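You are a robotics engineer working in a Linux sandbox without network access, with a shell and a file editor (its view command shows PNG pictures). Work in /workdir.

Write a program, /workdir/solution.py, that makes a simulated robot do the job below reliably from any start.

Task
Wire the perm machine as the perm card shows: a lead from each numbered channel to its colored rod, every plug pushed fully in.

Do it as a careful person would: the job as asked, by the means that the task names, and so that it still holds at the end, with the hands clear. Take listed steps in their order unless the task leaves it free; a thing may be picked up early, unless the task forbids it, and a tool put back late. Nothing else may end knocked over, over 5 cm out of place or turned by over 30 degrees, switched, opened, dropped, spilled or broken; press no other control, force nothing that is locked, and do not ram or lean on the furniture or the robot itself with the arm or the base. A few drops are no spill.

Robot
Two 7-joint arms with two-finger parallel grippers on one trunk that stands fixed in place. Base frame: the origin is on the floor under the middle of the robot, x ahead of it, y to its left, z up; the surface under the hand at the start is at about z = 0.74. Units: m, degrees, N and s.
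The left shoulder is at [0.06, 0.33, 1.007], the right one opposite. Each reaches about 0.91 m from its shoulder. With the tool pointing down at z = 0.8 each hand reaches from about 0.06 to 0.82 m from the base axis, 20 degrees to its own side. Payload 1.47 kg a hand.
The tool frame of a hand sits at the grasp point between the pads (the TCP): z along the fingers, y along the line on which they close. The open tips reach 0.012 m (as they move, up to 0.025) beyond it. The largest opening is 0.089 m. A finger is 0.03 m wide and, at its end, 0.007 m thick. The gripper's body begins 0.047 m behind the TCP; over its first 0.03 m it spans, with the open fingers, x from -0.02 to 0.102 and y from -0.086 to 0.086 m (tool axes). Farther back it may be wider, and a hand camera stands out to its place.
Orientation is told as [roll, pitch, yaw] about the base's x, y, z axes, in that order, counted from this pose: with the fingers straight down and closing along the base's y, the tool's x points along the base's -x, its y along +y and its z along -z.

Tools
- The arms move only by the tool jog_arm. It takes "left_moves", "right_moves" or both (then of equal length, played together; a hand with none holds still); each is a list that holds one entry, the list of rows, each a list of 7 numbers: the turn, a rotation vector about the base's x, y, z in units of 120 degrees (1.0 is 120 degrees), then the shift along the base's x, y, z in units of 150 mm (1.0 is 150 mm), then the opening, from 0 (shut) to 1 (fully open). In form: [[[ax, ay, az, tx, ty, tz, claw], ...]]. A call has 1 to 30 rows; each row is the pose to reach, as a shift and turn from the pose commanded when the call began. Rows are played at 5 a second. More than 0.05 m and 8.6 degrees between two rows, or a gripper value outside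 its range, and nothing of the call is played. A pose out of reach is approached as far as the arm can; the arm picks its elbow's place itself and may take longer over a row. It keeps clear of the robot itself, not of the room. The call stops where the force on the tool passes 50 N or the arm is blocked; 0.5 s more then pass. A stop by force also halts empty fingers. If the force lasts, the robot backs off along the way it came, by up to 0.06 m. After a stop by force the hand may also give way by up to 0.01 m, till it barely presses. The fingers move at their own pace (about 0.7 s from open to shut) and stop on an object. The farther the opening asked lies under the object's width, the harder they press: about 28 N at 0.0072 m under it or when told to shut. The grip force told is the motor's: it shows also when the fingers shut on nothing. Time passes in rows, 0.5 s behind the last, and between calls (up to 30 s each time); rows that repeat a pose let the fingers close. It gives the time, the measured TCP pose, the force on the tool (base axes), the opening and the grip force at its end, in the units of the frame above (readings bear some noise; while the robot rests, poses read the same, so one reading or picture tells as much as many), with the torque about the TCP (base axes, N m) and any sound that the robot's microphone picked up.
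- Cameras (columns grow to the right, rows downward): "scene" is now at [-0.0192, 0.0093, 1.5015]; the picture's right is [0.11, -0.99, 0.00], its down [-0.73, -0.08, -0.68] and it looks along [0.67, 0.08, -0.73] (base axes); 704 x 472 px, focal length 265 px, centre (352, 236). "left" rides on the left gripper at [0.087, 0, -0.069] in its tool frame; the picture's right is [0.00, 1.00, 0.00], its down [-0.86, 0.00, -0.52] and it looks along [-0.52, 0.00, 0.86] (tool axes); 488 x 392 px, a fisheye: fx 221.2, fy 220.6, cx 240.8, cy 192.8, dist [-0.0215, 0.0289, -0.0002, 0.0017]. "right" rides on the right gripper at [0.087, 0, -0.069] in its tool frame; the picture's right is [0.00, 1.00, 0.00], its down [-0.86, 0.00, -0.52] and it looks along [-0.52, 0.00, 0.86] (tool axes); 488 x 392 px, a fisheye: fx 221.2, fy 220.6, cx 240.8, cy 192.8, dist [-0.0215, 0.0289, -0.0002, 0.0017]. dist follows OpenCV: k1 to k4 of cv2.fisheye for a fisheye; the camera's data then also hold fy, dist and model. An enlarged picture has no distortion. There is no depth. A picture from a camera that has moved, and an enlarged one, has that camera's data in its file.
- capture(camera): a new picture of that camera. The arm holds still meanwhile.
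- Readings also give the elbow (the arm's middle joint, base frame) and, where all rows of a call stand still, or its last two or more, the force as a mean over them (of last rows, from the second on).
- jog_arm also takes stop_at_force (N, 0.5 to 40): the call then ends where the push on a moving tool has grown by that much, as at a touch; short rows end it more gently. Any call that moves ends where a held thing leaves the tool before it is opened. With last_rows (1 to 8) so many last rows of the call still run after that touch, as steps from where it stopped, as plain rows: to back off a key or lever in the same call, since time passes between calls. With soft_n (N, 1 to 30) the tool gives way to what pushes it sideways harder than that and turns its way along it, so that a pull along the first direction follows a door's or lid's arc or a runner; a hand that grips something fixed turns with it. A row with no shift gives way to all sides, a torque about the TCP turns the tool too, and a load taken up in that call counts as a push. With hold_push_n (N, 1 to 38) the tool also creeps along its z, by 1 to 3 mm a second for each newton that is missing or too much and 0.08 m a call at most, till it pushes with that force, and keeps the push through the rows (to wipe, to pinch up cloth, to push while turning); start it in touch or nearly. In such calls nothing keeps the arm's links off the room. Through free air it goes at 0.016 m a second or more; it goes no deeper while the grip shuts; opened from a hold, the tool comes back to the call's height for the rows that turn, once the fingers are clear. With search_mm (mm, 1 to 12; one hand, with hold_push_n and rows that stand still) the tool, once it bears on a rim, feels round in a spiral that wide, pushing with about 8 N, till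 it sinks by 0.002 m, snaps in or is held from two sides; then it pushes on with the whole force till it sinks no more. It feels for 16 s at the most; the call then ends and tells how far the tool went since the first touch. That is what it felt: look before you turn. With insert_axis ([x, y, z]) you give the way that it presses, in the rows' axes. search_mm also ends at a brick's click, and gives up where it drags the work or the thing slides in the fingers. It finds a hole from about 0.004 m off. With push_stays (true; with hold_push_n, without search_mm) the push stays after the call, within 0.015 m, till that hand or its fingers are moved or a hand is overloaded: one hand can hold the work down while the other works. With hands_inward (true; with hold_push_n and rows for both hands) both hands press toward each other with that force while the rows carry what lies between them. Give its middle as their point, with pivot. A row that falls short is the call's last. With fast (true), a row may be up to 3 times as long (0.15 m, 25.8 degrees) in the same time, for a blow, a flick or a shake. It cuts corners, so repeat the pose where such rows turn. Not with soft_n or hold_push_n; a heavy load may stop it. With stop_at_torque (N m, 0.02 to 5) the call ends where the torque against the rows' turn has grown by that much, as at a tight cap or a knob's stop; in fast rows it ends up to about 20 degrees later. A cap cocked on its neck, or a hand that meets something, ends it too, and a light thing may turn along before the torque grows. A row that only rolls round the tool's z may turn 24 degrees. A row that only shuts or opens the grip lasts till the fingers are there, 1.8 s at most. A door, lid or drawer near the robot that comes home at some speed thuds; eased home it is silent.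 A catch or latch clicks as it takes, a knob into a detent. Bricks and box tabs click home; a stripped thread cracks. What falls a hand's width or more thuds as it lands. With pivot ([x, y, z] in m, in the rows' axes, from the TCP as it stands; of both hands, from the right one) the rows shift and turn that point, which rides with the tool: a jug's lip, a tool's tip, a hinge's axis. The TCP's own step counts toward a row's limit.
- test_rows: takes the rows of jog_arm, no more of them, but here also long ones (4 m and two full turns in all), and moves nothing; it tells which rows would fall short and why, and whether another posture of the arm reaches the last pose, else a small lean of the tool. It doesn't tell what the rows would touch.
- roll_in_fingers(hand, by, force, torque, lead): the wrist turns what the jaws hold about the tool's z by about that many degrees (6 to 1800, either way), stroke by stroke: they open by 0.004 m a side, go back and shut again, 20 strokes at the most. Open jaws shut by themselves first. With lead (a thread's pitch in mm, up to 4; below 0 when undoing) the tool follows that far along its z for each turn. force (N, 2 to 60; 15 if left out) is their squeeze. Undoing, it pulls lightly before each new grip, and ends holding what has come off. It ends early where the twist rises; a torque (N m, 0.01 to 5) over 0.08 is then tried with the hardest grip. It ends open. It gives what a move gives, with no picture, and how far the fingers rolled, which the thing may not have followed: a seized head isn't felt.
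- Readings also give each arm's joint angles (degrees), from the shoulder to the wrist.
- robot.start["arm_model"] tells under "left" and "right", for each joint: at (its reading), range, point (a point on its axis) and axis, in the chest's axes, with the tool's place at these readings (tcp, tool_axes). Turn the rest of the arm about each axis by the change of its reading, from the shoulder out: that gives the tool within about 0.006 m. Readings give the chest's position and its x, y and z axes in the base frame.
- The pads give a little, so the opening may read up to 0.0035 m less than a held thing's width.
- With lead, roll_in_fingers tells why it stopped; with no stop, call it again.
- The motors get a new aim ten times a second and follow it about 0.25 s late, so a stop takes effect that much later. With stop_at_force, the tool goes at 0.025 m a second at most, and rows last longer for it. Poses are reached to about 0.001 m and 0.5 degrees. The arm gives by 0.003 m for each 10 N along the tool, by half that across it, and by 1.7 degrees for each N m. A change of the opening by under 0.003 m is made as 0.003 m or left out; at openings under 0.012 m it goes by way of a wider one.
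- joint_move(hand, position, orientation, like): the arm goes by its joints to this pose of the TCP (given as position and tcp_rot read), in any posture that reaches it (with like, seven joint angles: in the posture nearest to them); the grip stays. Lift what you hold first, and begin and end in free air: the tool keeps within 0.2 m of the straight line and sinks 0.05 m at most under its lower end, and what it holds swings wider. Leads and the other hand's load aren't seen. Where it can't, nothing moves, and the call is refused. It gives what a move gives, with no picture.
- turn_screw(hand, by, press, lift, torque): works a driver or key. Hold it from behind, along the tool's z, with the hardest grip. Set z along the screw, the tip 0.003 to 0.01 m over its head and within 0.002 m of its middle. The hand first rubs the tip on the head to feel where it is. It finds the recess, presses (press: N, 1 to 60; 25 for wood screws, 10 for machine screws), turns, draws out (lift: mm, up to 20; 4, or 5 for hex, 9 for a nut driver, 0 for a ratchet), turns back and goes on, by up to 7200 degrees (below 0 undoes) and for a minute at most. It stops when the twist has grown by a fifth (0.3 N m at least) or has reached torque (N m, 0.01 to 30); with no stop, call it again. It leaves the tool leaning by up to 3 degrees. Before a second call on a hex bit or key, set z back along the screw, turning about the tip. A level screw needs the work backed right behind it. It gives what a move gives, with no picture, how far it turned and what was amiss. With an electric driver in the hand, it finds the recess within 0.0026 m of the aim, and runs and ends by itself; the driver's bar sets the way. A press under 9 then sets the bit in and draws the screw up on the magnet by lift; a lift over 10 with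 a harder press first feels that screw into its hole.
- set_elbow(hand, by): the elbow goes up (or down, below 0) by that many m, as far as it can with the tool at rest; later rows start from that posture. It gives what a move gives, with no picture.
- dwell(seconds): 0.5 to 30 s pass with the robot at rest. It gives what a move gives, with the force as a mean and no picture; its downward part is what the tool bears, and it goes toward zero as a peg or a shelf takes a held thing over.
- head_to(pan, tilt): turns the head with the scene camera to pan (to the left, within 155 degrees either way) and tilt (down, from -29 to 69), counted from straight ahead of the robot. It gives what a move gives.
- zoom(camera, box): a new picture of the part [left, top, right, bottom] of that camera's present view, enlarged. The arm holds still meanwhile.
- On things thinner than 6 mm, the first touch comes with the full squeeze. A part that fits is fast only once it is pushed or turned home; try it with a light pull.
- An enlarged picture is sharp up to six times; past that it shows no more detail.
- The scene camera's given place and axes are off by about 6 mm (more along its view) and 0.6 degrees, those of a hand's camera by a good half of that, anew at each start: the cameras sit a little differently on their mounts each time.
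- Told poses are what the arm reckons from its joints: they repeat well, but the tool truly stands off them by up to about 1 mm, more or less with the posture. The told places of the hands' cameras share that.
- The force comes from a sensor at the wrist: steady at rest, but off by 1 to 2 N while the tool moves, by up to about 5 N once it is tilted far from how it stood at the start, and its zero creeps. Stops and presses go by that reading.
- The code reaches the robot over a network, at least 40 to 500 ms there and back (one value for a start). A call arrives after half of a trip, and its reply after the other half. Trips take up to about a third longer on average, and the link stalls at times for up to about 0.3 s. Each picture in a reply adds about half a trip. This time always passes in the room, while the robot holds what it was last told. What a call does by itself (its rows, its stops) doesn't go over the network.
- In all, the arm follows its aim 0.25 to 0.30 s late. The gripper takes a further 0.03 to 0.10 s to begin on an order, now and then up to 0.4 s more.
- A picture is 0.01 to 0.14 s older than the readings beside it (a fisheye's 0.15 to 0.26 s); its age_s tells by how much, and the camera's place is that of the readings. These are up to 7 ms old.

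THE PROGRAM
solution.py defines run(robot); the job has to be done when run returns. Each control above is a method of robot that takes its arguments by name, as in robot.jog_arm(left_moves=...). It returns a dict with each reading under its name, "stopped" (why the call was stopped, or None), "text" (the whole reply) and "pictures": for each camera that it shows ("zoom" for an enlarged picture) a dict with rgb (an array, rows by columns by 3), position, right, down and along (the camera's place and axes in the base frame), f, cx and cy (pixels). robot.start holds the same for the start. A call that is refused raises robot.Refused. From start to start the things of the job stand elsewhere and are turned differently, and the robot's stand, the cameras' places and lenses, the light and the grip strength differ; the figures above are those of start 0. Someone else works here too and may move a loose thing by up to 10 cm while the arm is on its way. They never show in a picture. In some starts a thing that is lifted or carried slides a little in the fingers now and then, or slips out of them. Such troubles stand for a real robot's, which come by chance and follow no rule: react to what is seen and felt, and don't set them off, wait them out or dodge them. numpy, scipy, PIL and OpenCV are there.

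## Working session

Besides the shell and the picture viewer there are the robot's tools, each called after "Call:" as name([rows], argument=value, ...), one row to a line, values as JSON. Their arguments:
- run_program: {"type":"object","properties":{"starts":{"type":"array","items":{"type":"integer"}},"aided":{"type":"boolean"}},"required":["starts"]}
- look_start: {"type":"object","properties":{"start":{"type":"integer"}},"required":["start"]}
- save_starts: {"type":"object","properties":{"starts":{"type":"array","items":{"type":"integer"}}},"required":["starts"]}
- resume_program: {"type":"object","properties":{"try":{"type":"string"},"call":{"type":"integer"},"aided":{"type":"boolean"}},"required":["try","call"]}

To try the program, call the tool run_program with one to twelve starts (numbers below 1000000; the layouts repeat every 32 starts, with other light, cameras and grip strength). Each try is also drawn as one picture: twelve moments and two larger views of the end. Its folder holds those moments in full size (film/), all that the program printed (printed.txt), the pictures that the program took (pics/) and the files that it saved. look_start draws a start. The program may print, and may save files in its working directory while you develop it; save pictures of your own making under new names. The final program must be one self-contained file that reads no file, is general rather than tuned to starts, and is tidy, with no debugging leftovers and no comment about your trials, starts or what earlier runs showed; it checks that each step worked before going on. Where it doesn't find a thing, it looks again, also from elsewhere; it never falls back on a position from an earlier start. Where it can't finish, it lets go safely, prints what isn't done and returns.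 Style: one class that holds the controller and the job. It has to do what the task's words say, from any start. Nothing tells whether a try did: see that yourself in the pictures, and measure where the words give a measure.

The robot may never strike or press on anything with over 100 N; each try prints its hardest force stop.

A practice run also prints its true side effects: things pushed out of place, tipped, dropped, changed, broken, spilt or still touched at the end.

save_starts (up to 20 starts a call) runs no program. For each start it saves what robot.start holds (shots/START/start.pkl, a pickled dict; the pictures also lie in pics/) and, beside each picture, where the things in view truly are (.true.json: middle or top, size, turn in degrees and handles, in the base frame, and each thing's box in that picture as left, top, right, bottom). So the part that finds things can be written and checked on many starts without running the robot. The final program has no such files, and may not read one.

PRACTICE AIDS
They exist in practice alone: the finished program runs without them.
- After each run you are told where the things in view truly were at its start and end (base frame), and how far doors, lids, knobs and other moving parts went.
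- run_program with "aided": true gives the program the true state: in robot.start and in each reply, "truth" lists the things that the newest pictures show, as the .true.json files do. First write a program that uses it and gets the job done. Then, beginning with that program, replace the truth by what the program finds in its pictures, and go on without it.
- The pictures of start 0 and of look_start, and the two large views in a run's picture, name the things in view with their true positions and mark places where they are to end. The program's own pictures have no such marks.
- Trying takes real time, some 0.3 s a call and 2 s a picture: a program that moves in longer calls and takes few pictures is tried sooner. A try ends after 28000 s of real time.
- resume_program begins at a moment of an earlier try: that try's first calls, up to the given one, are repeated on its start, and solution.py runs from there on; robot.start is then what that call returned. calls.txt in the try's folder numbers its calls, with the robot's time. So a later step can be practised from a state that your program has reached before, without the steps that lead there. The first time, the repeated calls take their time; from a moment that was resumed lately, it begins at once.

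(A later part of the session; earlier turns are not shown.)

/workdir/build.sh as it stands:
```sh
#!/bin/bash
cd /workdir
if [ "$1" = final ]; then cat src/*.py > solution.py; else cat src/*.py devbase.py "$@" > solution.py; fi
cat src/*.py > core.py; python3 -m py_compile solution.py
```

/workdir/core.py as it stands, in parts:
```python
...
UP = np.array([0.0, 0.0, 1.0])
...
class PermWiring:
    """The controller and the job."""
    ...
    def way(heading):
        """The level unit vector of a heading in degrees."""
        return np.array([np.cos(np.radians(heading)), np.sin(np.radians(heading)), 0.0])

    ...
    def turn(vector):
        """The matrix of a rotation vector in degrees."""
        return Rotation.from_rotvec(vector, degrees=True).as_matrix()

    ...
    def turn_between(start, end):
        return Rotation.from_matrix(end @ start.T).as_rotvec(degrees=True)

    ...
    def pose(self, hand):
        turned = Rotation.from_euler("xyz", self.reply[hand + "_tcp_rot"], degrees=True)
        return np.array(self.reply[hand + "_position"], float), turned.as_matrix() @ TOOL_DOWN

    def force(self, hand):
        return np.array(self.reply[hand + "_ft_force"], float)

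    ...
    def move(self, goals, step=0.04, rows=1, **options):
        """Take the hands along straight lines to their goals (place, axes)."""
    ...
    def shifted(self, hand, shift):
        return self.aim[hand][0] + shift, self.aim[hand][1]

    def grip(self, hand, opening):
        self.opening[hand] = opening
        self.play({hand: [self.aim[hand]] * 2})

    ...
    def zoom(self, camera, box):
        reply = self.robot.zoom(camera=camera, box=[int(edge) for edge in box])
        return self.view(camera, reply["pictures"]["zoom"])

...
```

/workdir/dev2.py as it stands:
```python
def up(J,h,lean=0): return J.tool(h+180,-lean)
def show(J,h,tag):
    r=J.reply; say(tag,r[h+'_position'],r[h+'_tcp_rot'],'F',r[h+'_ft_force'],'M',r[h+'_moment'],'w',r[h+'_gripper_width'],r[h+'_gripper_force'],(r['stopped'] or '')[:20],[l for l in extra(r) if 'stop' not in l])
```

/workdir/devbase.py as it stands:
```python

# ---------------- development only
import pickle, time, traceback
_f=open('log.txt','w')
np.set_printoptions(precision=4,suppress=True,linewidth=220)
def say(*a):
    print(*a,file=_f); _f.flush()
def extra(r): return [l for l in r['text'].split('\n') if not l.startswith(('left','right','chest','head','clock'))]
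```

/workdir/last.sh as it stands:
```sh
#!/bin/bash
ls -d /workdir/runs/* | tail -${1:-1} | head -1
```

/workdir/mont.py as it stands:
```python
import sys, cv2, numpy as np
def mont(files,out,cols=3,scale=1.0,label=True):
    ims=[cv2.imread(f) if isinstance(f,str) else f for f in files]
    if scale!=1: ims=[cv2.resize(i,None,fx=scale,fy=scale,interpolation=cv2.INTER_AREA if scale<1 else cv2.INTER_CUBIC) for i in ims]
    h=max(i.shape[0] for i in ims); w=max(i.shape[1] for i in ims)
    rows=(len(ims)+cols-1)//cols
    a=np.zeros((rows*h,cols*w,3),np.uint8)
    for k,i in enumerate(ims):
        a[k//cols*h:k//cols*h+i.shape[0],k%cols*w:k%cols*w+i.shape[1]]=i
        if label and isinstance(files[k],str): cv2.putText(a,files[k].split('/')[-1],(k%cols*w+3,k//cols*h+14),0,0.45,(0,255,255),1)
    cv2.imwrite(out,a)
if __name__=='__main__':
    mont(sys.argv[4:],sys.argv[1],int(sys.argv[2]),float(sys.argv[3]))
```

Call:
resume_program(try="017_start1", call=22)

```text
start 1: the program ran to its end; ended at 172 s after 99 calls; force stops 1, the hardest at 50 N; side effects: wperm pluga is still touched; picture: runs/018_start1/film.png
truly, at the start (base frame, m): perm lead middle [0.333, 0.107, 0.742]; perm lead plug middle [0.354, 0.411, 0.747], turned 149.0 degrees; perm lead plug middle [0.315, -0.199, 0.747], turned 9.0 degrees; perm lead middle [0.355, 0.198, 0.743]; perm lead plug middle [0.393, 0.505, 0.747], turned 155.0 degrees; perm lead plug middle [0.308, -0.107, 0.747], turned 10.0 degrees; perm lead middle [0.415, 0.08, 0.742]; perm lead plug middle [0.426, 0.391, 0.747], turned 160.0 degrees; perm lead plug middle [0.406, -0.23, 0.747], turned 17.0 degrees; perm lead middle [0.559, 0.207, 0.742]; perm lead plug middle [0.55, 0.517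, 0.747], turned 162.0 degrees; perm lead plug middle [0.582, -0.103, 0.747], turned 168.0 degrees; perm lead middle [0.459, 0.085, 0.743]; perm lead plug middle [0.478, 0.393, 0.747], turned -101.0 degrees; perm lead plug middle [0.46, -0.225, 0.747], turned 160.0 degrees; perm lead middle [0.483, 0.179, 0.743]
truly, at the end (base frame, m): perm lead middle [0.333, 0.107, 0.742]; perm lead plug middle [0.354, 0.411, 0.747], turned 149.0 degrees; perm lead plug middle [0.315, -0.199, 0.747], turned 9.0 degrees; perm lead middle [0.355, 0.198, 0.743]; perm lead plug middle [0.393, 0.505, 0.747], turned 155.0 degrees; perm lead plug middle [0.308, -0.107, 0.747], turned 10.0 degrees; perm lead middle [0.415, 0.08, 0.742]; perm lead plug middle [0.426, 0.391, 0.747], turned 160.0 degrees; perm lead plug middle [0.406, -0.23, 0.747], turned 17.0 degrees; perm lead middle [0.524, 0.173, 0.747]; perm lead plug middle [0.58, 0.382, 0.779], turned 4.0 degrees; perm lead plug middle [0.584, -0.12, 0.747], turned 172.0 degrees; perm lead middle [0.459, 0.085, 0.743]; perm lead plug middle [0.477, 0.393, 0.747], turned -96.0 degrees; perm lead plug middle [0.46, -0.225, 0.747], turned 165.0 degrees; perm lead middle [0.483, 0.179, 0.743]
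```

```bash
cd /workdir && d=$(./last.sh); cat $d/log.txt | sed 's/ w .*//; s/, /,/g'
```

```text
-- 0 0
s [0.5783,0.3842,0.797] [0.3,-0.2,0.2] F [-0.3,0.4,0.1] M [-0.06,-0.04,0.0]
6 [0.5814,0.3839,0.7972] [0.3,-0.1,0.1] F [-3.8,0.0,1.9] M [-0.04,-0.02,-0.01]
8 [0.5815,0.384,0.7973] [0.2,0.1,0.1] F [-7.4,-0.6,3.5] M [-0.05,0.03,-0.03]
10 [0.5816,0.384,0.7975] [0.3,0.3,0.1] F [-13.2,-0.2,5.9] M [-0.04,0.09,-0.01]
-- 0 1
s [0.5779,0.3844,0.798] [0.3,-0.2,0.2] F [-0.1,0.2,-0.1] M [-0.02,-0.02,0.0]
6 [0.5821,0.3848,0.7982] [0.3,-0.2,0.3] F [-2.0,1.5,0.5] M [-0.01,0.01,0.04]
8 [0.5829,0.3847,0.7981] [0.3,-0.1,0.3] F [-4.8,1.7,1.4] M [0.02,0.04,0.04]
10 [0.5838,0.3847,0.798] [0.3,0.0,0.2] F [-7.3,1.2,2.3] M [0.02,0.04,0.02]
12 [0.585,0.3847,0.7982] [0.4,0.1,0.3] F [-10.2,1.9,3.9] M [0.02,0.01,0.05]
-- 0 2
s [0.5782,0.3843,0.7991] [0.1,0.0,0.1] F [-0.1,0.2,0.0] M [-0.02,-0.01,0.0]
6 [0.582,0.3848,0.7983] [0.2,0.2,0.1] F [-1.6,1.0,-1.6] M [-0.03,0.04,0.02]
8 [0.5829,0.3847,0.7982] [0.2,0.3,0.2] F [-4.2,1.2,-1.2] M [0.01,0.1,0.03]
10 [0.5839,0.3849,0.7984] [0.2,0.5,0.1] F [-6.8,1.2,0.2] M [-0.01,0.09,0.03]
12 [0.5844,0.3847,0.7985] [0.2,0.6,0.2] F [-9.8,1.7,1.9] M [0.01,0.09,0.04]
-- 0 3
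s [0.5788,0.3843,0.8001] [0.1,0.0,0.1] F [-0.4,0.1,-0.2] M [-0.01,-0.06,-0.01]
8 [0.583,0.3849,0.7992] [0.2,0.4,0.1] F [-3.0,1.0,-1.7] M [-0.01,0.09,0.02]
10 [0.5837,0.3849,0.7991] [0.2,0.5,0.1] F [-6.5,0.7,0.9] M [0.01,0.08,0.02]
12 [0.5844,0.3847,0.7991] [0.2,0.6,0.2] F [-9.8,1.6,2.5] M [0.0,0.1,0.04]
-- 0 -1
s [0.5787,0.3844,0.7965] [0.2,0.0,0.1] F [-0.1,0.3,-0.2] M [-0.04,-0.01,-0.01]
6 [0.5817,0.3845,0.7964] [0.1,0.1,0.0] F [-3.1,-0.1,1.2] M [-0.04,0.0,-0.02]
8 [0.5818,0.3845,0.7965] [0.2,0.4,0.1] F [-8.7,0.3,3.8] M [-0.05,0.04,0.0]
10 [0.5819,0.3846,0.7966] [0.1,0.6,0.0] F [-13.1,-0.3,6.0] M [-0.04,0.07,-0.02]
-- 0 -2
s [0.5789,0.3846,0.7955] [0.2,0.0,0.1] F [-0.3,0.2,-0.2] M [-0.01,-0.06,0.0]
6 [0.5815,0.3842,0.795] [0.1,0.2,0.1] F [-3.0,0.0,0.6] M [-0.03,0.0,-0.02]
8 [0.5816,0.3841,0.7946] [0.1,0.5,0.1] F [-8.1,0.1,2.2] M [-0.01,0.05,-0.01]
10 [0.5817,0.3841,0.7946] [0.1,0.7,0.0] F [-12.2,-0.5,3.9] M [-0.02,0.08,-0.02]
-- 0 -3
s [0.5785,0.3847,0.7944] [0.2,0.0,0.1] F [-0.1,0.3,0.0] M [-0.03,-0.02,-0.01]
6 [0.5813,0.3848,0.7939] [0.1,0.2,0.1] F [-3.0,0.1,0.5] M [-0.05,-0.01,-0.02]
8 [0.5815,0.3846,0.7934] [0.1,0.5,0.1] F [-7.9,0.1,1.6] M [-0.01,0.02,-0.01]
10 [0.5816,0.3845,0.7931] [0.1,0.7,0.1] F [-12.8,0.5,3.6] M [-0.04,0.06,0.0]
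-- 1 0
s [0.5787,0.3855,0.7972] [0.1,0.0,0.1] F [-0.6,0.3,-0.2] M [-0.03,-0.1,0.0]
6 [0.5828,0.3852,0.7978] [0.1,0.0,0.0] F [-3.2,-0.6,1.9] M [-0.05,-0.08,-0.03]
8 [0.5833,0.3852,0.7979] [0.1,0.2,0.0] F [-5.0,-0.8,2.0] M [-0.04,-0.02,-0.04]
10 [0.5842,0.3849,0.7979] [0.1,0.3,0.1] F [-7.1,0.0,3.0] M [-0.04,-0.02,-0.02]
12 [0.5847,0.3849,0.798] [0.1,0.4,0.1] F [-10.1,-0.3,4.7] M [-0.04,-0.02,-0.02]
-- 2 0
s [0.5788,0.3862,0.7973] [0.1,0.0,0.1] F [-0.4,0.2,-0.3] M [-0.02,-0.07,0.0]
6 [0.5819,0.3853,0.7976] [0.1,0.0,-0.1] F [-1.9,-1.8,0.7] M [-0.06,-0.04,-0.06]
8 [0.5833,0.3853,0.7979] [0.0,0.2,-0.1] F [-4.6,-2.3,1.5] M [-0.06,-0.03,-0.07]
10 [0.5839,0.3852,0.7978] [0.1,0.3,0.0] F [-7.2,-1.5,2.9] M [-0.05,-0.01,-0.04]
12 [0.5844,0.3852,0.7978] [0.1,0.4,-0.1] F [-10.2,-1.9,4.6] M [-0.04,0.0,-0.06]
-- 3 0
s [0.5784,0.3874,0.7975] [0.1,0.0,0.1] F [-0.4,0.0,-0.3] M [0.01,-0.07,-0.01]
6 [0.5825,0.387,0.7973] [0.1,0.1,0.0] F [-2.5,-0.8,-0.1] M [-0.04,-0.01,-0.03]
8 [0.5832,0.3853,0.7977] [0.0,0.1,-0.2] F [-4.1,-2.6,1.4] M [-0.08,0.01,-0.08]
10 [0.5842,0.3853,0.7979] [0.0,0.3,-0.1] F [-7.3,-2.2,2.7] M [-0.06,0.02,-0.07]
12 [0.5845,0.3855,0.7977] [0.0,0.5,-0.2] F [-11.2,-2.5,4.9] M [-0.1,0.03,-0.09]
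-- -1 0
s [0.5785,0.3832,0.7971] [0.1,0.0,0.1] F [-0.2,0.0,-0.3] M [0.0,-0.03,0.0]
6 [0.5822,0.3846,0.7977] [0.2,0.0,0.2] F [-1.6,1.8,0.6] M [0.04,-0.01,0.04]
8 [0.5832,0.3848,0.7977] [0.3,0.2,0.3] F [-4.2,2.3,1.4] M [0.04,0.02,0.06]
10 [0.5842,0.3847,0.7978] [0.2,0.3,0.2] F [-6.9,1.7,2.8] M [0.02,0.04,0.04]
12 [0.5846,0.3849,0.7978] [0.3,0.5,0.3] F [-10.9,2.3,5.2] M [0.04,0.04,0.06]
-- -2 0
s [0.5791,0.3824,0.7975] [0.1,0.1,0.1] F [0.1,0.2,-0.3] M [-0.03,0.0,-0.01]
6 [0.5821,0.3825,0.7972] [0.2,0.1,0.1] F [-1.6,0.4,-0.2] M [0.0,-0.01,0.0]
8 [0.5832,0.3848,0.7976] [0.3,0.1,0.4] F [-4.0,3.0,1.1] M [0.04,0.01,0.08]
10 [0.5842,0.3845,0.7975] [0.3,0.3,0.4] F [-7.3,2.8,2.5] M [0.03,0.03,0.07]
12 [0.5851,0.3847,0.7978] [0.3,0.4,0.3] F [-10.6,2.3,4.5] M [0.02,0.03,0.06]
-- -3 0
s [0.5785,0.3809,0.7971] [0.1,0.0,0.1] F [-0.1,0.3,-0.3] M [-0.03,-0.02,-0.01]
6 [0.5817,0.381,0.7969] [0.1,0.2,0.1] F [-2.7,-0.3,-0.1] M [-0.01,0.02,-0.02]
8 [0.5817,0.381,0.797] [0.1,0.4,0.1] F [-8.0,-0.1,1.3] M [-0.01,0.07,-0.01]
10 [0.5818,0.3811,0.7966] [0.1,0.7,0.0] F [-12.4,-0.6,3.7] M [-0.03,0.12,-0.02]
```

```bash
cd /workdir
cat > ex.py <<'E'
def run(robot):
    J=PermWiring(robot); h='left'; J.opening[h]=0; R=up(J,0)
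    p0=np.array([0.5753,0.3848,0.7985]); J.aim[h]=(np.array([0.6104,0.3847,0.7783])+[-0.035,0,0.0193],R)
    def push(limit,step):
        for k in range(14):
            f=J.force(h); p,Q=J.aim[h]
            d=np.array([step,0,0])+np.clip(f*[0,1,1]*0.0002,-0.001,0.001)+UP*(0.2*step if f[0]<-2 else 0)
            Q=J.turn(J.turn_between(J.pose(h)[1],R)*0.7)@Q
            J.move({h:(p+d,Q)},rows=2); show(J,h,k)
            if 'snap' in J.reply['text'] or J.force(h)[0]<-limit: break
    def unload():
        J.move({h:(J.pose(h)[0],R)},rows=3); show(J,h,'unload')
    try:
        J.move({h:(p0+[0.004,0,0],R)}); push(14,0.004); unload()
        J.grip(h,0.02); show(J,h,'open'); J.zoom(h,[180,170,300,290])
        J.move({h:J.shifted(h,[-0.026,0,0.0])},step=0.01); show(J,h,'back'); J.zoom(h,[180,170,300,290])
        J.grip(h,0.0); show(J,h,'shut'); J.zoom(h,[180,170,300,290])
        push(42,0.004); J.zoom(h,[180,170,300,290]); push(36,0.003); unload(); J.grip(h,0.022); show(J,h,'open'); J.zoom(h,[180,170,300,290])
        J.move({h:J.shifted(h,[0,0,0.04])}); J.zoom(h,[180,130,300,250])
        J.move({h:J.shifted(h,[0.025,0,0.04])}); J.zoom(h,[180,110,300,230])
    except Exception: say(traceback.format_exc())
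E
./build.sh dev2.py ex.py
```

```text
(no output)
```

Call:
resume_program(try="017_start1", call=22)

```text
start 1: the program ran to its end; ended at 83 s after 35 calls; force stops 0; side effects: none; picture: runs/019_start1/film.png
truly, at the start (base frame, m): perm lead middle [0.333, 0.107, 0.742]; perm lead plug middle [0.354, 0.411, 0.747], turned 149.0 degrees; perm lead plug middle [0.315, -0.199, 0.747], turned 9.0 degrees; perm lead middle [0.355, 0.198, 0.743]; perm lead plug middle [0.393, 0.505, 0.747], turned 155.0 degrees; perm lead plug middle [0.308, -0.107, 0.747], turned 10.0 degrees; perm lead middle [0.415, 0.08, 0.742]; perm lead plug middle [0.426, 0.391, 0.747], turned 160.0 degrees; perm lead plug middle [0.406, -0.23, 0.747], turned 17.0 degrees; perm lead middle [0.559, 0.207, 0.742]; perm lead plug middle [0.55, 0.517, 0.747], turned 162.0 degrees; perm lead plug middle [0.582, -0.103, 0.747], turned 168.0 degrees; perm lead middle [0.459, 0.085, 0.743]; perm lead plug middle [0.478, 0.393, 0.747], turned -101.0 degrees; perm lead plug middle [0.46, -0.225, 0.747], turned 160.0 degrees; perm lead middle [0.483, 0.179, 0.743]
truly, at the end (base frame, m): perm lead middle [0.333, 0.107, 0.742]; perm lead plug middle [0.354, 0.411, 0.747], turned 149.0 degrees; perm lead plug middle [0.315, -0.199, 0.747], turned 9.0 degrees; perm lead middle [0.355, 0.198, 0.743]; perm lead plug middle [0.393, 0.505, 0.747], turned 155.0 degrees; perm lead plug middle [0.308, -0.107, 0.747], turned 10.0 degrees; perm lead middle [0.415, 0.08, 0.742]; perm lead plug middle [0.426, 0.391, 0.747], turned 160.0 degrees; perm lead plug middle [0.406, -0.23, 0.747], turned 17.0 degrees; perm lead middle [0.527, 0.173, 0.747]; perm lead plug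 middle [0.591, 0.385, 0.778], turned -1.0 degrees; perm lead plug middle [0.584, -0.121, 0.747], turned 172.0 degrees; perm lead middle [0.459, 0.085, 0.743]; perm lead plug middle [0.478, 0.393, 0.747], turned -96.0 degrees; perm lead plug middle [0.46, -0.225, 0.747], turned 165.0 degrees; perm lead middle [0.483, 0.179, 0.743]
```

```bash
cd /workdir && d=$(./last.sh); cat $d/log.txt | sed 's/, /,/g'; python3 mont.py pics/a.png 4 0.75 $(ls $d/pics/*zoom.png | tail -7)
```

```text
0 [0.5824,0.3851,0.7992] [0.2,0.2,-0.2] F [-3.2,1.2,2.7] M [-0.04,-0.02,0.02] w 0.0137 27.6  []
1 [0.5838,0.385,0.7993] [-0.2,0.4,-0.2] F [-7.7,0.5,3.6] M [-0.05,0.01,0.01] w 0.0137 28.3  []
2 [0.5851,0.3847,0.7992] [0.0,0.3,0.3] F [-11.2,0.8,2.3] M [-0.03,0.12,0.02] w 0.0137 28.1  []
3 [0.5861,0.3851,0.7995] [-0.2,0.6,-0.2] F [-17.2,0.3,4.0] M [-0.03,0.19,0.0] w 0.0137 27.4  []
unload [0.5859,0.3849,0.7992] [0.1,-0.1,-0.1] F [-0.3,0.4,-0.2] M [-0.01,-0.01,0.0] w 0.0137 27.6  []
open [0.5859,0.3849,0.7992] [0.1,0.0,-0.1] F [-0.1,0.1,0.0] M [-0.01,-0.02,-0.01] w 0.0204 0.1  []
back [0.5589,0.3848,0.7992] [0.1,-0.1,-0.1] F [-0.1,0.1,0.2] M [-0.01,0.0,0.0] w 0.0204 0.0  []
shut [0.5594,0.3848,0.7992] [0.1,0.0,-0.1] F [0.4,-0.1,0.0] M [-0.03,0.01,-0.01] w 0.0075 27.4  []
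0 [0.5596,0.3849,0.7979] [0.1,0.5,-0.1] F [-8.5,-0.4,1.9] M [-0.02,0.07,-0.02] w 0.0075 28.0  []
1 [0.56,0.385,0.797] [-0.1,0.5,-0.1] F [-13.4,-0.1,1.4] M [-0.03,0.19,-0.02] w 0.0075 27.8  []
2 [0.5603,0.3849,0.7964] [0.3,1.1,0.1] F [-20.1,0.7,1.8] M [0.0,0.32,0.02] w 0.0075 27.9  []
3 [0.5604,0.385,0.7955] [-0.1,0.8,0.2] F [-26.1,-0.5,1.0] M [-0.05,0.48,-0.01] w 0.0075 27.9  []
4 [0.5612,0.3849,0.7943] [-0.2,1.0,-0.2] F [-33.3,0.5,1.3] M [0.0,0.61,0.01] w 0.0075 27.6  []
5 [0.5623,0.3848,0.7942] [0.0,0.7,0.0] F [-36.9,-0.1,1.3] M [-0.01,0.65,0.0] w 0.0081 28.4  []
6 [0.5626,0.3847,0.7931] [0.0,0.3,0.2] F [-39.4,1.1,3.5] M [0.01,0.62,0.02] w 0.0081 28.1  []
7 [0.5629,0.3846,0.7928] [0.1,0.7,0.2] F [-41.1,2.8,5.3] M [0.03,0.57,0.05] w 0.0081 27.7  []
8 [0.5627,0.3848,0.7922] [-0.2,0.6,-0.3] F [-41.6,3.0,4.9] M [0.02,0.56,0.09] w 0.0081 27.7  []
9 [0.5627,0.3845,0.792] [0.3,0.5,0.1] F [-4.7,-0.2,4.4] M [-0.01,-0.06,0.01] w 0.0081 28.3 stopped in row 2 (le []
10 [0.5627,0.3846,0.7921] [0.1,0.7,0.2] F [-12.8,0.8,6.0] M [0.03,0.05,-0.02] w 0.0081 27.6  []
11 [0.5627,0.3848,0.792] [-0.1,0.9,-0.2] F [-19.2,-0.7,5.9] M [-0.04,0.16,0.04] w 0.0081 28.0  []
12 [0.5628,0.3847,0.7918] [-0.1,0.9,0.2] F [-26.7,0.8,6.2] M [-0.03,0.29,0.01] w 0.0081 27.7  []
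13 [0.563,0.3848,0.7918] [0.0,0.9,0.0] F [-34.3,0.1,6.9] M [-0.02,0.36,-0.01] w 0.0081 27.7  []
0 [0.563,0.3848,0.7914] [-0.1,0.7,0.0] F [-38.7,0.5,5.5] M [-0.01,0.45,-0.03] w 0.0081 28.2  []
unload [0.5627,0.3847,0.7913] [0.1,0.1,0.1] F [-4.0,-0.3,3.4] M [-0.02,-0.05,-0.01] w 0.0081 28.1  []
open [0.5625,0.3848,0.7921] [0.0,0.2,0.1] F [-0.1,0.2,0.1] M [-0.03,-0.02,-0.01] w 0.0224 0.0  []
```

View /workdir/pics/a.png

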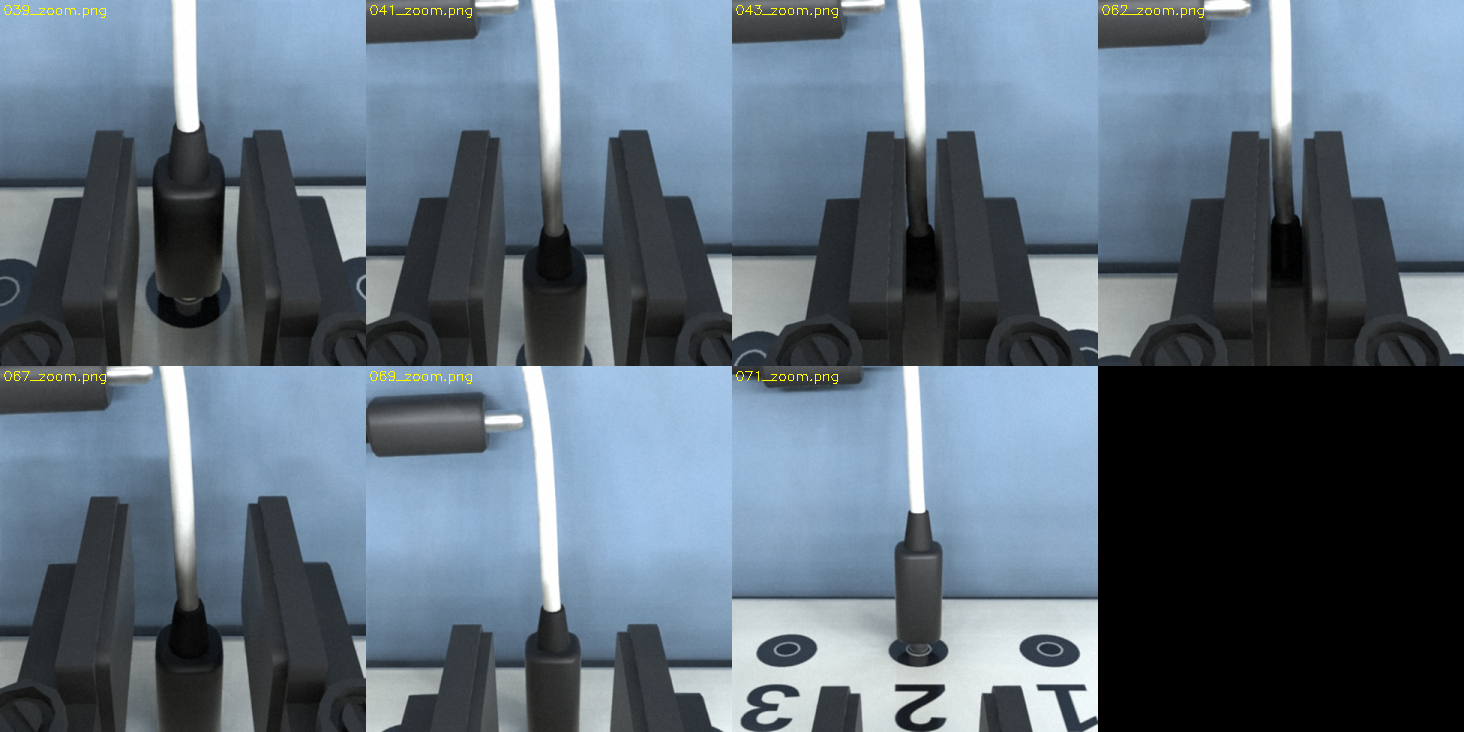

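```bash
cd /workdir && cat > dev3.py <<'E'
def push(J,h,line,R,limit,far,step=0.003):
    ahead=J.way(0); zero=J.force(h)
    for k in range(16):
        p,Q=J.pose(h); f=J.force(h)-zero; load=-f@ahead
        lead=J.aim[h][0]-p+0.0003*(f+ahead*load); spin=J.turn_between(Q,J.aim[h][1])
        if load>6: g=1+step/(lead@ahead); lead,spin=lead*g,spin*g
        else:
            lead=(ahead+UP*0.5*(load>1))*(max(lead@ahead,0)+step); spin=J.way(90)*-0.15*(lead@ahead)*1000*(load>1)
        J.move({h:(line+ahead*((p-line)@ahead)+lead,J.turn(spin)@R)},rows=1); show(J,h,f'{k} {np.round(lead*1000,1)} {np.round(spin,1)}')
        if 'snap' in J.reply['text'] or J.force(h)[0]<-limit or J.pose(h)[0][0]>far: break
E
cat > ex.py <<'E'
def run(robot):
    J=PermWiring(robot); h='left'; J.opening[h]=0; R=up(J,0)
    p0=np.array([0.5753,0.3848,0.7988]); J.aim[h]=(np.array([0.6104,0.3847,0.7783])+[-0.035,0,0.0193],R)
    def unload():
        J.move({h:(J.pose(h)[0],R)},rows=3); show(J,h,'unload')
    try:
        J.move({h:(p0+[0.004,0,0],R)}); push(J,h,p0,R,LIM,0.593); unload()
        if LIM<20:
            J.grip(h,0.02); J.move({h:J.shifted(h,[-0.026,0,0.0])},step=0.01); J.grip(h,0.0); show(J,h,'shut')
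            push(J,h,p0,R,42,0.572); unload()
        J.grip(h,0.022); show(J,h,'open')
        J.move({h:(np.array([0.59,0.385,0.87]),R)}); J.zoom(h,[180,110,300,230])
    except Exception: say(traceback.format_exc())
LIM=40
E
./build.sh dev2.py dev3.py ex.py
```

```text
(no output)
```

Call:
resume_program(try="017_start1", call=22)

```text
start 1: the program ran to its end; ended at 53 s after 12 calls; force stops 0; side effects: none; picture: runs/020_start1/film.png
truly, at the start (base frame, m): perm lead middle [0.333, 0.107, 0.742]; perm lead plug middle [0.354, 0.411, 0.747], turned 149.0 degrees; perm lead plug middle [0.315, -0.199, 0.747], turned 9.0 degrees; perm lead middle [0.355, 0.198, 0.743]; perm lead plug middle [0.393, 0.505, 0.747], turned 155.0 degrees; perm lead plug middle [0.308, -0.107, 0.747], turned 10.0 degrees; perm lead middle [0.415, 0.08, 0.742]; perm lead plug middle [0.426, 0.391, 0.747], turned 160.0 degrees; perm lead plug middle [0.406, -0.23, 0.747], turned 17.0 degrees; perm lead middle [0.559, 0.207, 0.742]; perm lead plug middle [0.55, 0.517, 0.747], turned 162.0 degrees; perm lead plug middle [0.582, -0.103, 0.747], turned 168.0 degrees; perm lead middle [0.459, 0.085, 0.743]; perm lead plug middle [0.478, 0.393, 0.747], turned -101.0 degrees; perm lead plug middle [0.46, -0.225, 0.747], turned 160.0 degrees; perm lead middle [0.483, 0.179, 0.743]
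truly, at the end (base frame, m): perm lead middle [0.333, 0.107, 0.742]; perm lead plug middle [0.354, 0.411, 0.747], turned 149.0 degrees; perm lead plug middle [0.315, -0.199, 0.747], turned 9.0 degrees; perm lead middle [0.355, 0.198, 0.743]; perm lead plug middle [0.393, 0.505, 0.747], turned 155.0 degrees; perm lead plug middle [0.308, -0.107, 0.747], turned 10.0 degrees; perm lead middle [0.415, 0.08, 0.742]; perm lead plug middle [0.426, 0.391, 0.747], turned 160.0 degrees; perm lead plug middle [0.406, -0.23, 0.747], turned 17.0 degrees; perm lead middle [0.539, 0.177, 0.748]; perm lead plug middle [0.594, 0.385, 0.779], turned 7.0 degrees; perm lead plug middle [0.584, -0.119, 0.747], turned 175.0 degrees; perm lead middle [0.459, 0.085, 0.743]; perm lead plug middle [0.478, 0.393, 0.747], turned -96.0 degrees; perm lead plug middle [0.46, -0.225, 0.747], turned 165.0 degrees; perm lead middle [0.483, 0.179, 0.743]
```

```bash
cd /workdir && d=$(./last.sh); cat $d/log.txt | sed 's/, /,/g'; sed -i 's/LIM=40/LIM=15/' ex.py; ./build.sh dev2.py dev3.py ex.py
```

```text
0 [3.5 0.  0. ] [-0. -0. -0.] [0.5814,0.3848,0.7987] [0.3,-0.2,0.2] F [-2.8,1.0,3.3] M [-0.1,-0.09,0.01] w 0.0137 27.8  []
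1 [3.9 0.  2. ] [-0.  -0.6 -0. ] [0.5826,0.385,0.7988] [0.0,-0.4,-0.1] F [-2.6,1.6,-2.3] M [-0.03,0.08,0.04] w 0.0137 27.2  []
2 [5.7 0.  2.9] [-0.  -0.9 -0. ] [0.5839,0.3847,0.7993] [0.2,-0.1,0.0] F [-8.0,1.8,-1.5] M [-0.01,0.17,0.04] w 0.0137 27.9  []
3 [7.4 0.9 3.2] [-0.3 -1.3 -0. ] [0.5849,0.385,0.7988] [-0.1,-0.2,0.1] F [-12.3,1.3,0.3] M [-0.03,0.2,0.03] w 0.0137 27.8  []
4 [9.4 1.5 4.8] [-0.3 -1.6 -0.1] [0.5854,0.3848,0.7988] [-0.2,-0.4,0.1] F [-15.3,0.5,-1.2] M [-0.03,0.3,0.01] w 0.0137 28.1  []
5 [11.9  2.1  6. ] [-0.2 -1.6 -0.3] [0.5865,0.3852,0.7989] [0.0,0.0,-0.5] F [-20.4,0.1,0.4] M [-0.05,0.37,-0.01] w 0.0137 28.2  []
6 [13.8  2.1  7.7] [-0.3 -2.   0.2] [0.5892,0.3851,0.7987] [-0.1,-0.9,0.1] F [-14.2,-0.6,-5.5] M [-0.05,0.25,-0.01] w 0.0137 27.9  ['heard: snap']
unload [0.589,0.3851,0.7988] [0.2,-0.7,0.0] F [0.7,1.2,-1.5] M [0.0,-0.03,0.04] w 0.0137 28.1  []
open [0.5885,0.3845,0.7989] [0.1,-0.2,0.0] F [-2.9,0.7,0.9] M [-0.05,-0.22,0.05] w 0.0224 0.0  []
```

Call:
resume_program(try="017_start1", call=22)

```text
start 1: the program ran to its end; ended at 63 s after 19 calls; force stops 0; side effects: none; picture: runs/021_start1/film.png
truly, at the start (base frame, m): perm lead middle [0.333, 0.107, 0.742]; perm lead plug middle [0.354, 0.411, 0.747], turned 149.0 degrees; perm lead plug middle [0.315, -0.199, 0.747], turned 9.0 degrees; perm lead middle [0.355, 0.198, 0.743]; perm lead plug middle [0.393, 0.505, 0.747], turned 155.0 degrees; perm lead plug middle [0.308, -0.107, 0.747], turned 10.0 degrees; perm lead middle [0.415, 0.08, 0.742]; perm lead plug middle [0.426, 0.391, 0.747], turned 160.0 degrees; perm lead plug middle [0.406, -0.23, 0.747], turned 17.0 degrees; perm lead middle [0.559, 0.207, 0.742]; perm lead plug middle [0.55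, 0.517, 0.747], turned 162.0 degrees; perm lead plug middle [0.582, -0.103, 0.747], turned 168.0 degrees; perm lead middle [0.459, 0.085, 0.743]; perm lead plug middle [0.478, 0.393, 0.747], turned -101.0 degrees; perm lead plug middle [0.46, -0.225, 0.747], turned 160.0 degrees; perm lead middle [0.483, 0.179, 0.743]
truly, at the end (base frame, m): perm lead middle [0.333, 0.107, 0.742]; perm lead plug middle [0.354, 0.411, 0.747], turned 149.0 degrees; perm lead plug middle [0.315, -0.199, 0.747], turned 9.0 degrees; perm lead middle [0.355, 0.198, 0.743]; perm lead plug middle [0.393, 0.505, 0.747], turned 155.0 degrees; perm lead plug middle [0.308, -0.107, 0.747], turned 10.0 degrees; perm lead middle [0.415, 0.08, 0.742]; perm lead plug middle [0.426, 0.391, 0.747], turned 160.0 degrees; perm lead plug middle [0.406, -0.23, 0.747], turned 17.0 degrees; perm lead middle [0.54, 0.177, 0.749]; perm lead plug middle [0.596, 0.385, 0.78], turned -156.0 degrees; perm lead plug middle [0.584, -0.119, 0.747], turned 175.0 degrees; perm lead middle [0.459, 0.085, 0.743]; perm lead plug middle [0.478, 0.393, 0.747], turned -96.0 degrees; perm lead plug middle [0.46, -0.225, 0.747], turned 165.0 degrees; perm lead middle [0.483, 0.179, 0.743]
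```

```bash
cd /workdir && d=$(./last.sh); cat $d/log.txt | sed 's/, /,/g'
```

```text
0 [3.5 0.  0. ] [-0. -0. -0.] [0.5814,0.3848,0.7987] [0.3,-0.2,0.2] F [-2.8,1.0,3.3] M [-0.1,-0.09,0.01] w 0.0137 27.8  []
1 [3.9 0.  2. ] [-0.  -0.6 -0. ] [0.5826,0.385,0.7988] [0.0,-0.4,-0.1] F [-2.6,1.6,-2.3] M [-0.03,0.08,0.04] w 0.0137 27.2  []
2 [5.7 0.  2.9] [-0.  -0.9 -0. ] [0.5839,0.3847,0.7993] [0.2,-0.1,0.0] F [-8.0,1.8,-1.5] M [-0.01,0.17,0.04] w 0.0137 27.9  []
3 [7.4 0.9 3.2] [-0.3 -1.3 -0. ] [0.5849,0.385,0.7988] [-0.1,-0.2,0.1] F [-12.3,1.3,0.3] M [-0.03,0.2,0.03] w 0.0137 27.8  []
4 [9.4 1.5 4.8] [-0.3 -1.6 -0.1] [0.5854,0.3848,0.7988] [-0.2,-0.4,0.1] F [-15.3,0.5,-1.2] M [-0.03,0.3,0.01] w 0.0137 28.1  []
unload [0.5855,0.3847,0.7988] [0.0,-0.3,0.1] F [1.9,1.3,-1.5] M [-0.01,-0.01,0.03] w 0.0137 28.0  []
shut [0.5588,0.3841,0.7984] [0.5,-0.2,0.0] F [-0.4,-0.5,0.0] M [-0.05,0.03,-0.04] w 0.0072 27.6  []
0 [3.6 0.  0. ] [-0. -0. -0.] [0.5588,0.3845,0.7981] [0.0,0.3,0.0] F [-6.3,-0.4,0.7] M [-0.07,0.13,-0.06] w 0.0072 28.0  []
1 [6.6 0.  3.3] [-0. -1. -0.] [0.5586,0.3845,0.798] [0.0,-0.3,0.1] F [-9.8,0.1,-2.1] M [0.0,0.28,-0.01] w 0.0072 27.7  []
2 [9.8 0.7 5. ] [ 0.  -1.  -0.1] [0.5589,0.3847,0.799] [0.0,0.2,0.0] F [-15.3,-0.6,-1.4] M [-0.04,0.37,-0.04] w 0.0072 27.5  []
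3 [12.5  1.   5.8] [ 0.  -1.6 -0.2] [0.5596,0.3856,0.7986] [-0.1,0.2,-0.4] F [-18.8,-0.2,-1.8] M [-0.02,0.43,-0.03] w 0.0072 27.3  []
4 [14.8  0.4  6.8] [ 0.1 -2.2  0.3] [0.564,0.3855,0.8] [0.1,-0.5,0.1] F [-17.4,0.4,-1.7] M [-0.04,0.38,0.02] w 0.0072 27.4  ['heard: snap']
unload [0.5641,0.3854,0.8002] [0.2,-0.2,-0.1] F [2.3,0.3,-2.1] M [-0.05,-0.01,0.04] w 0.0072 28.0  []
open [0.5635,0.3853,0.8] [0.3,-0.2,-0.2] F [-0.3,0.2,0.0] M [-0.03,-0.04,0.0] w 0.022 0.2  []
```

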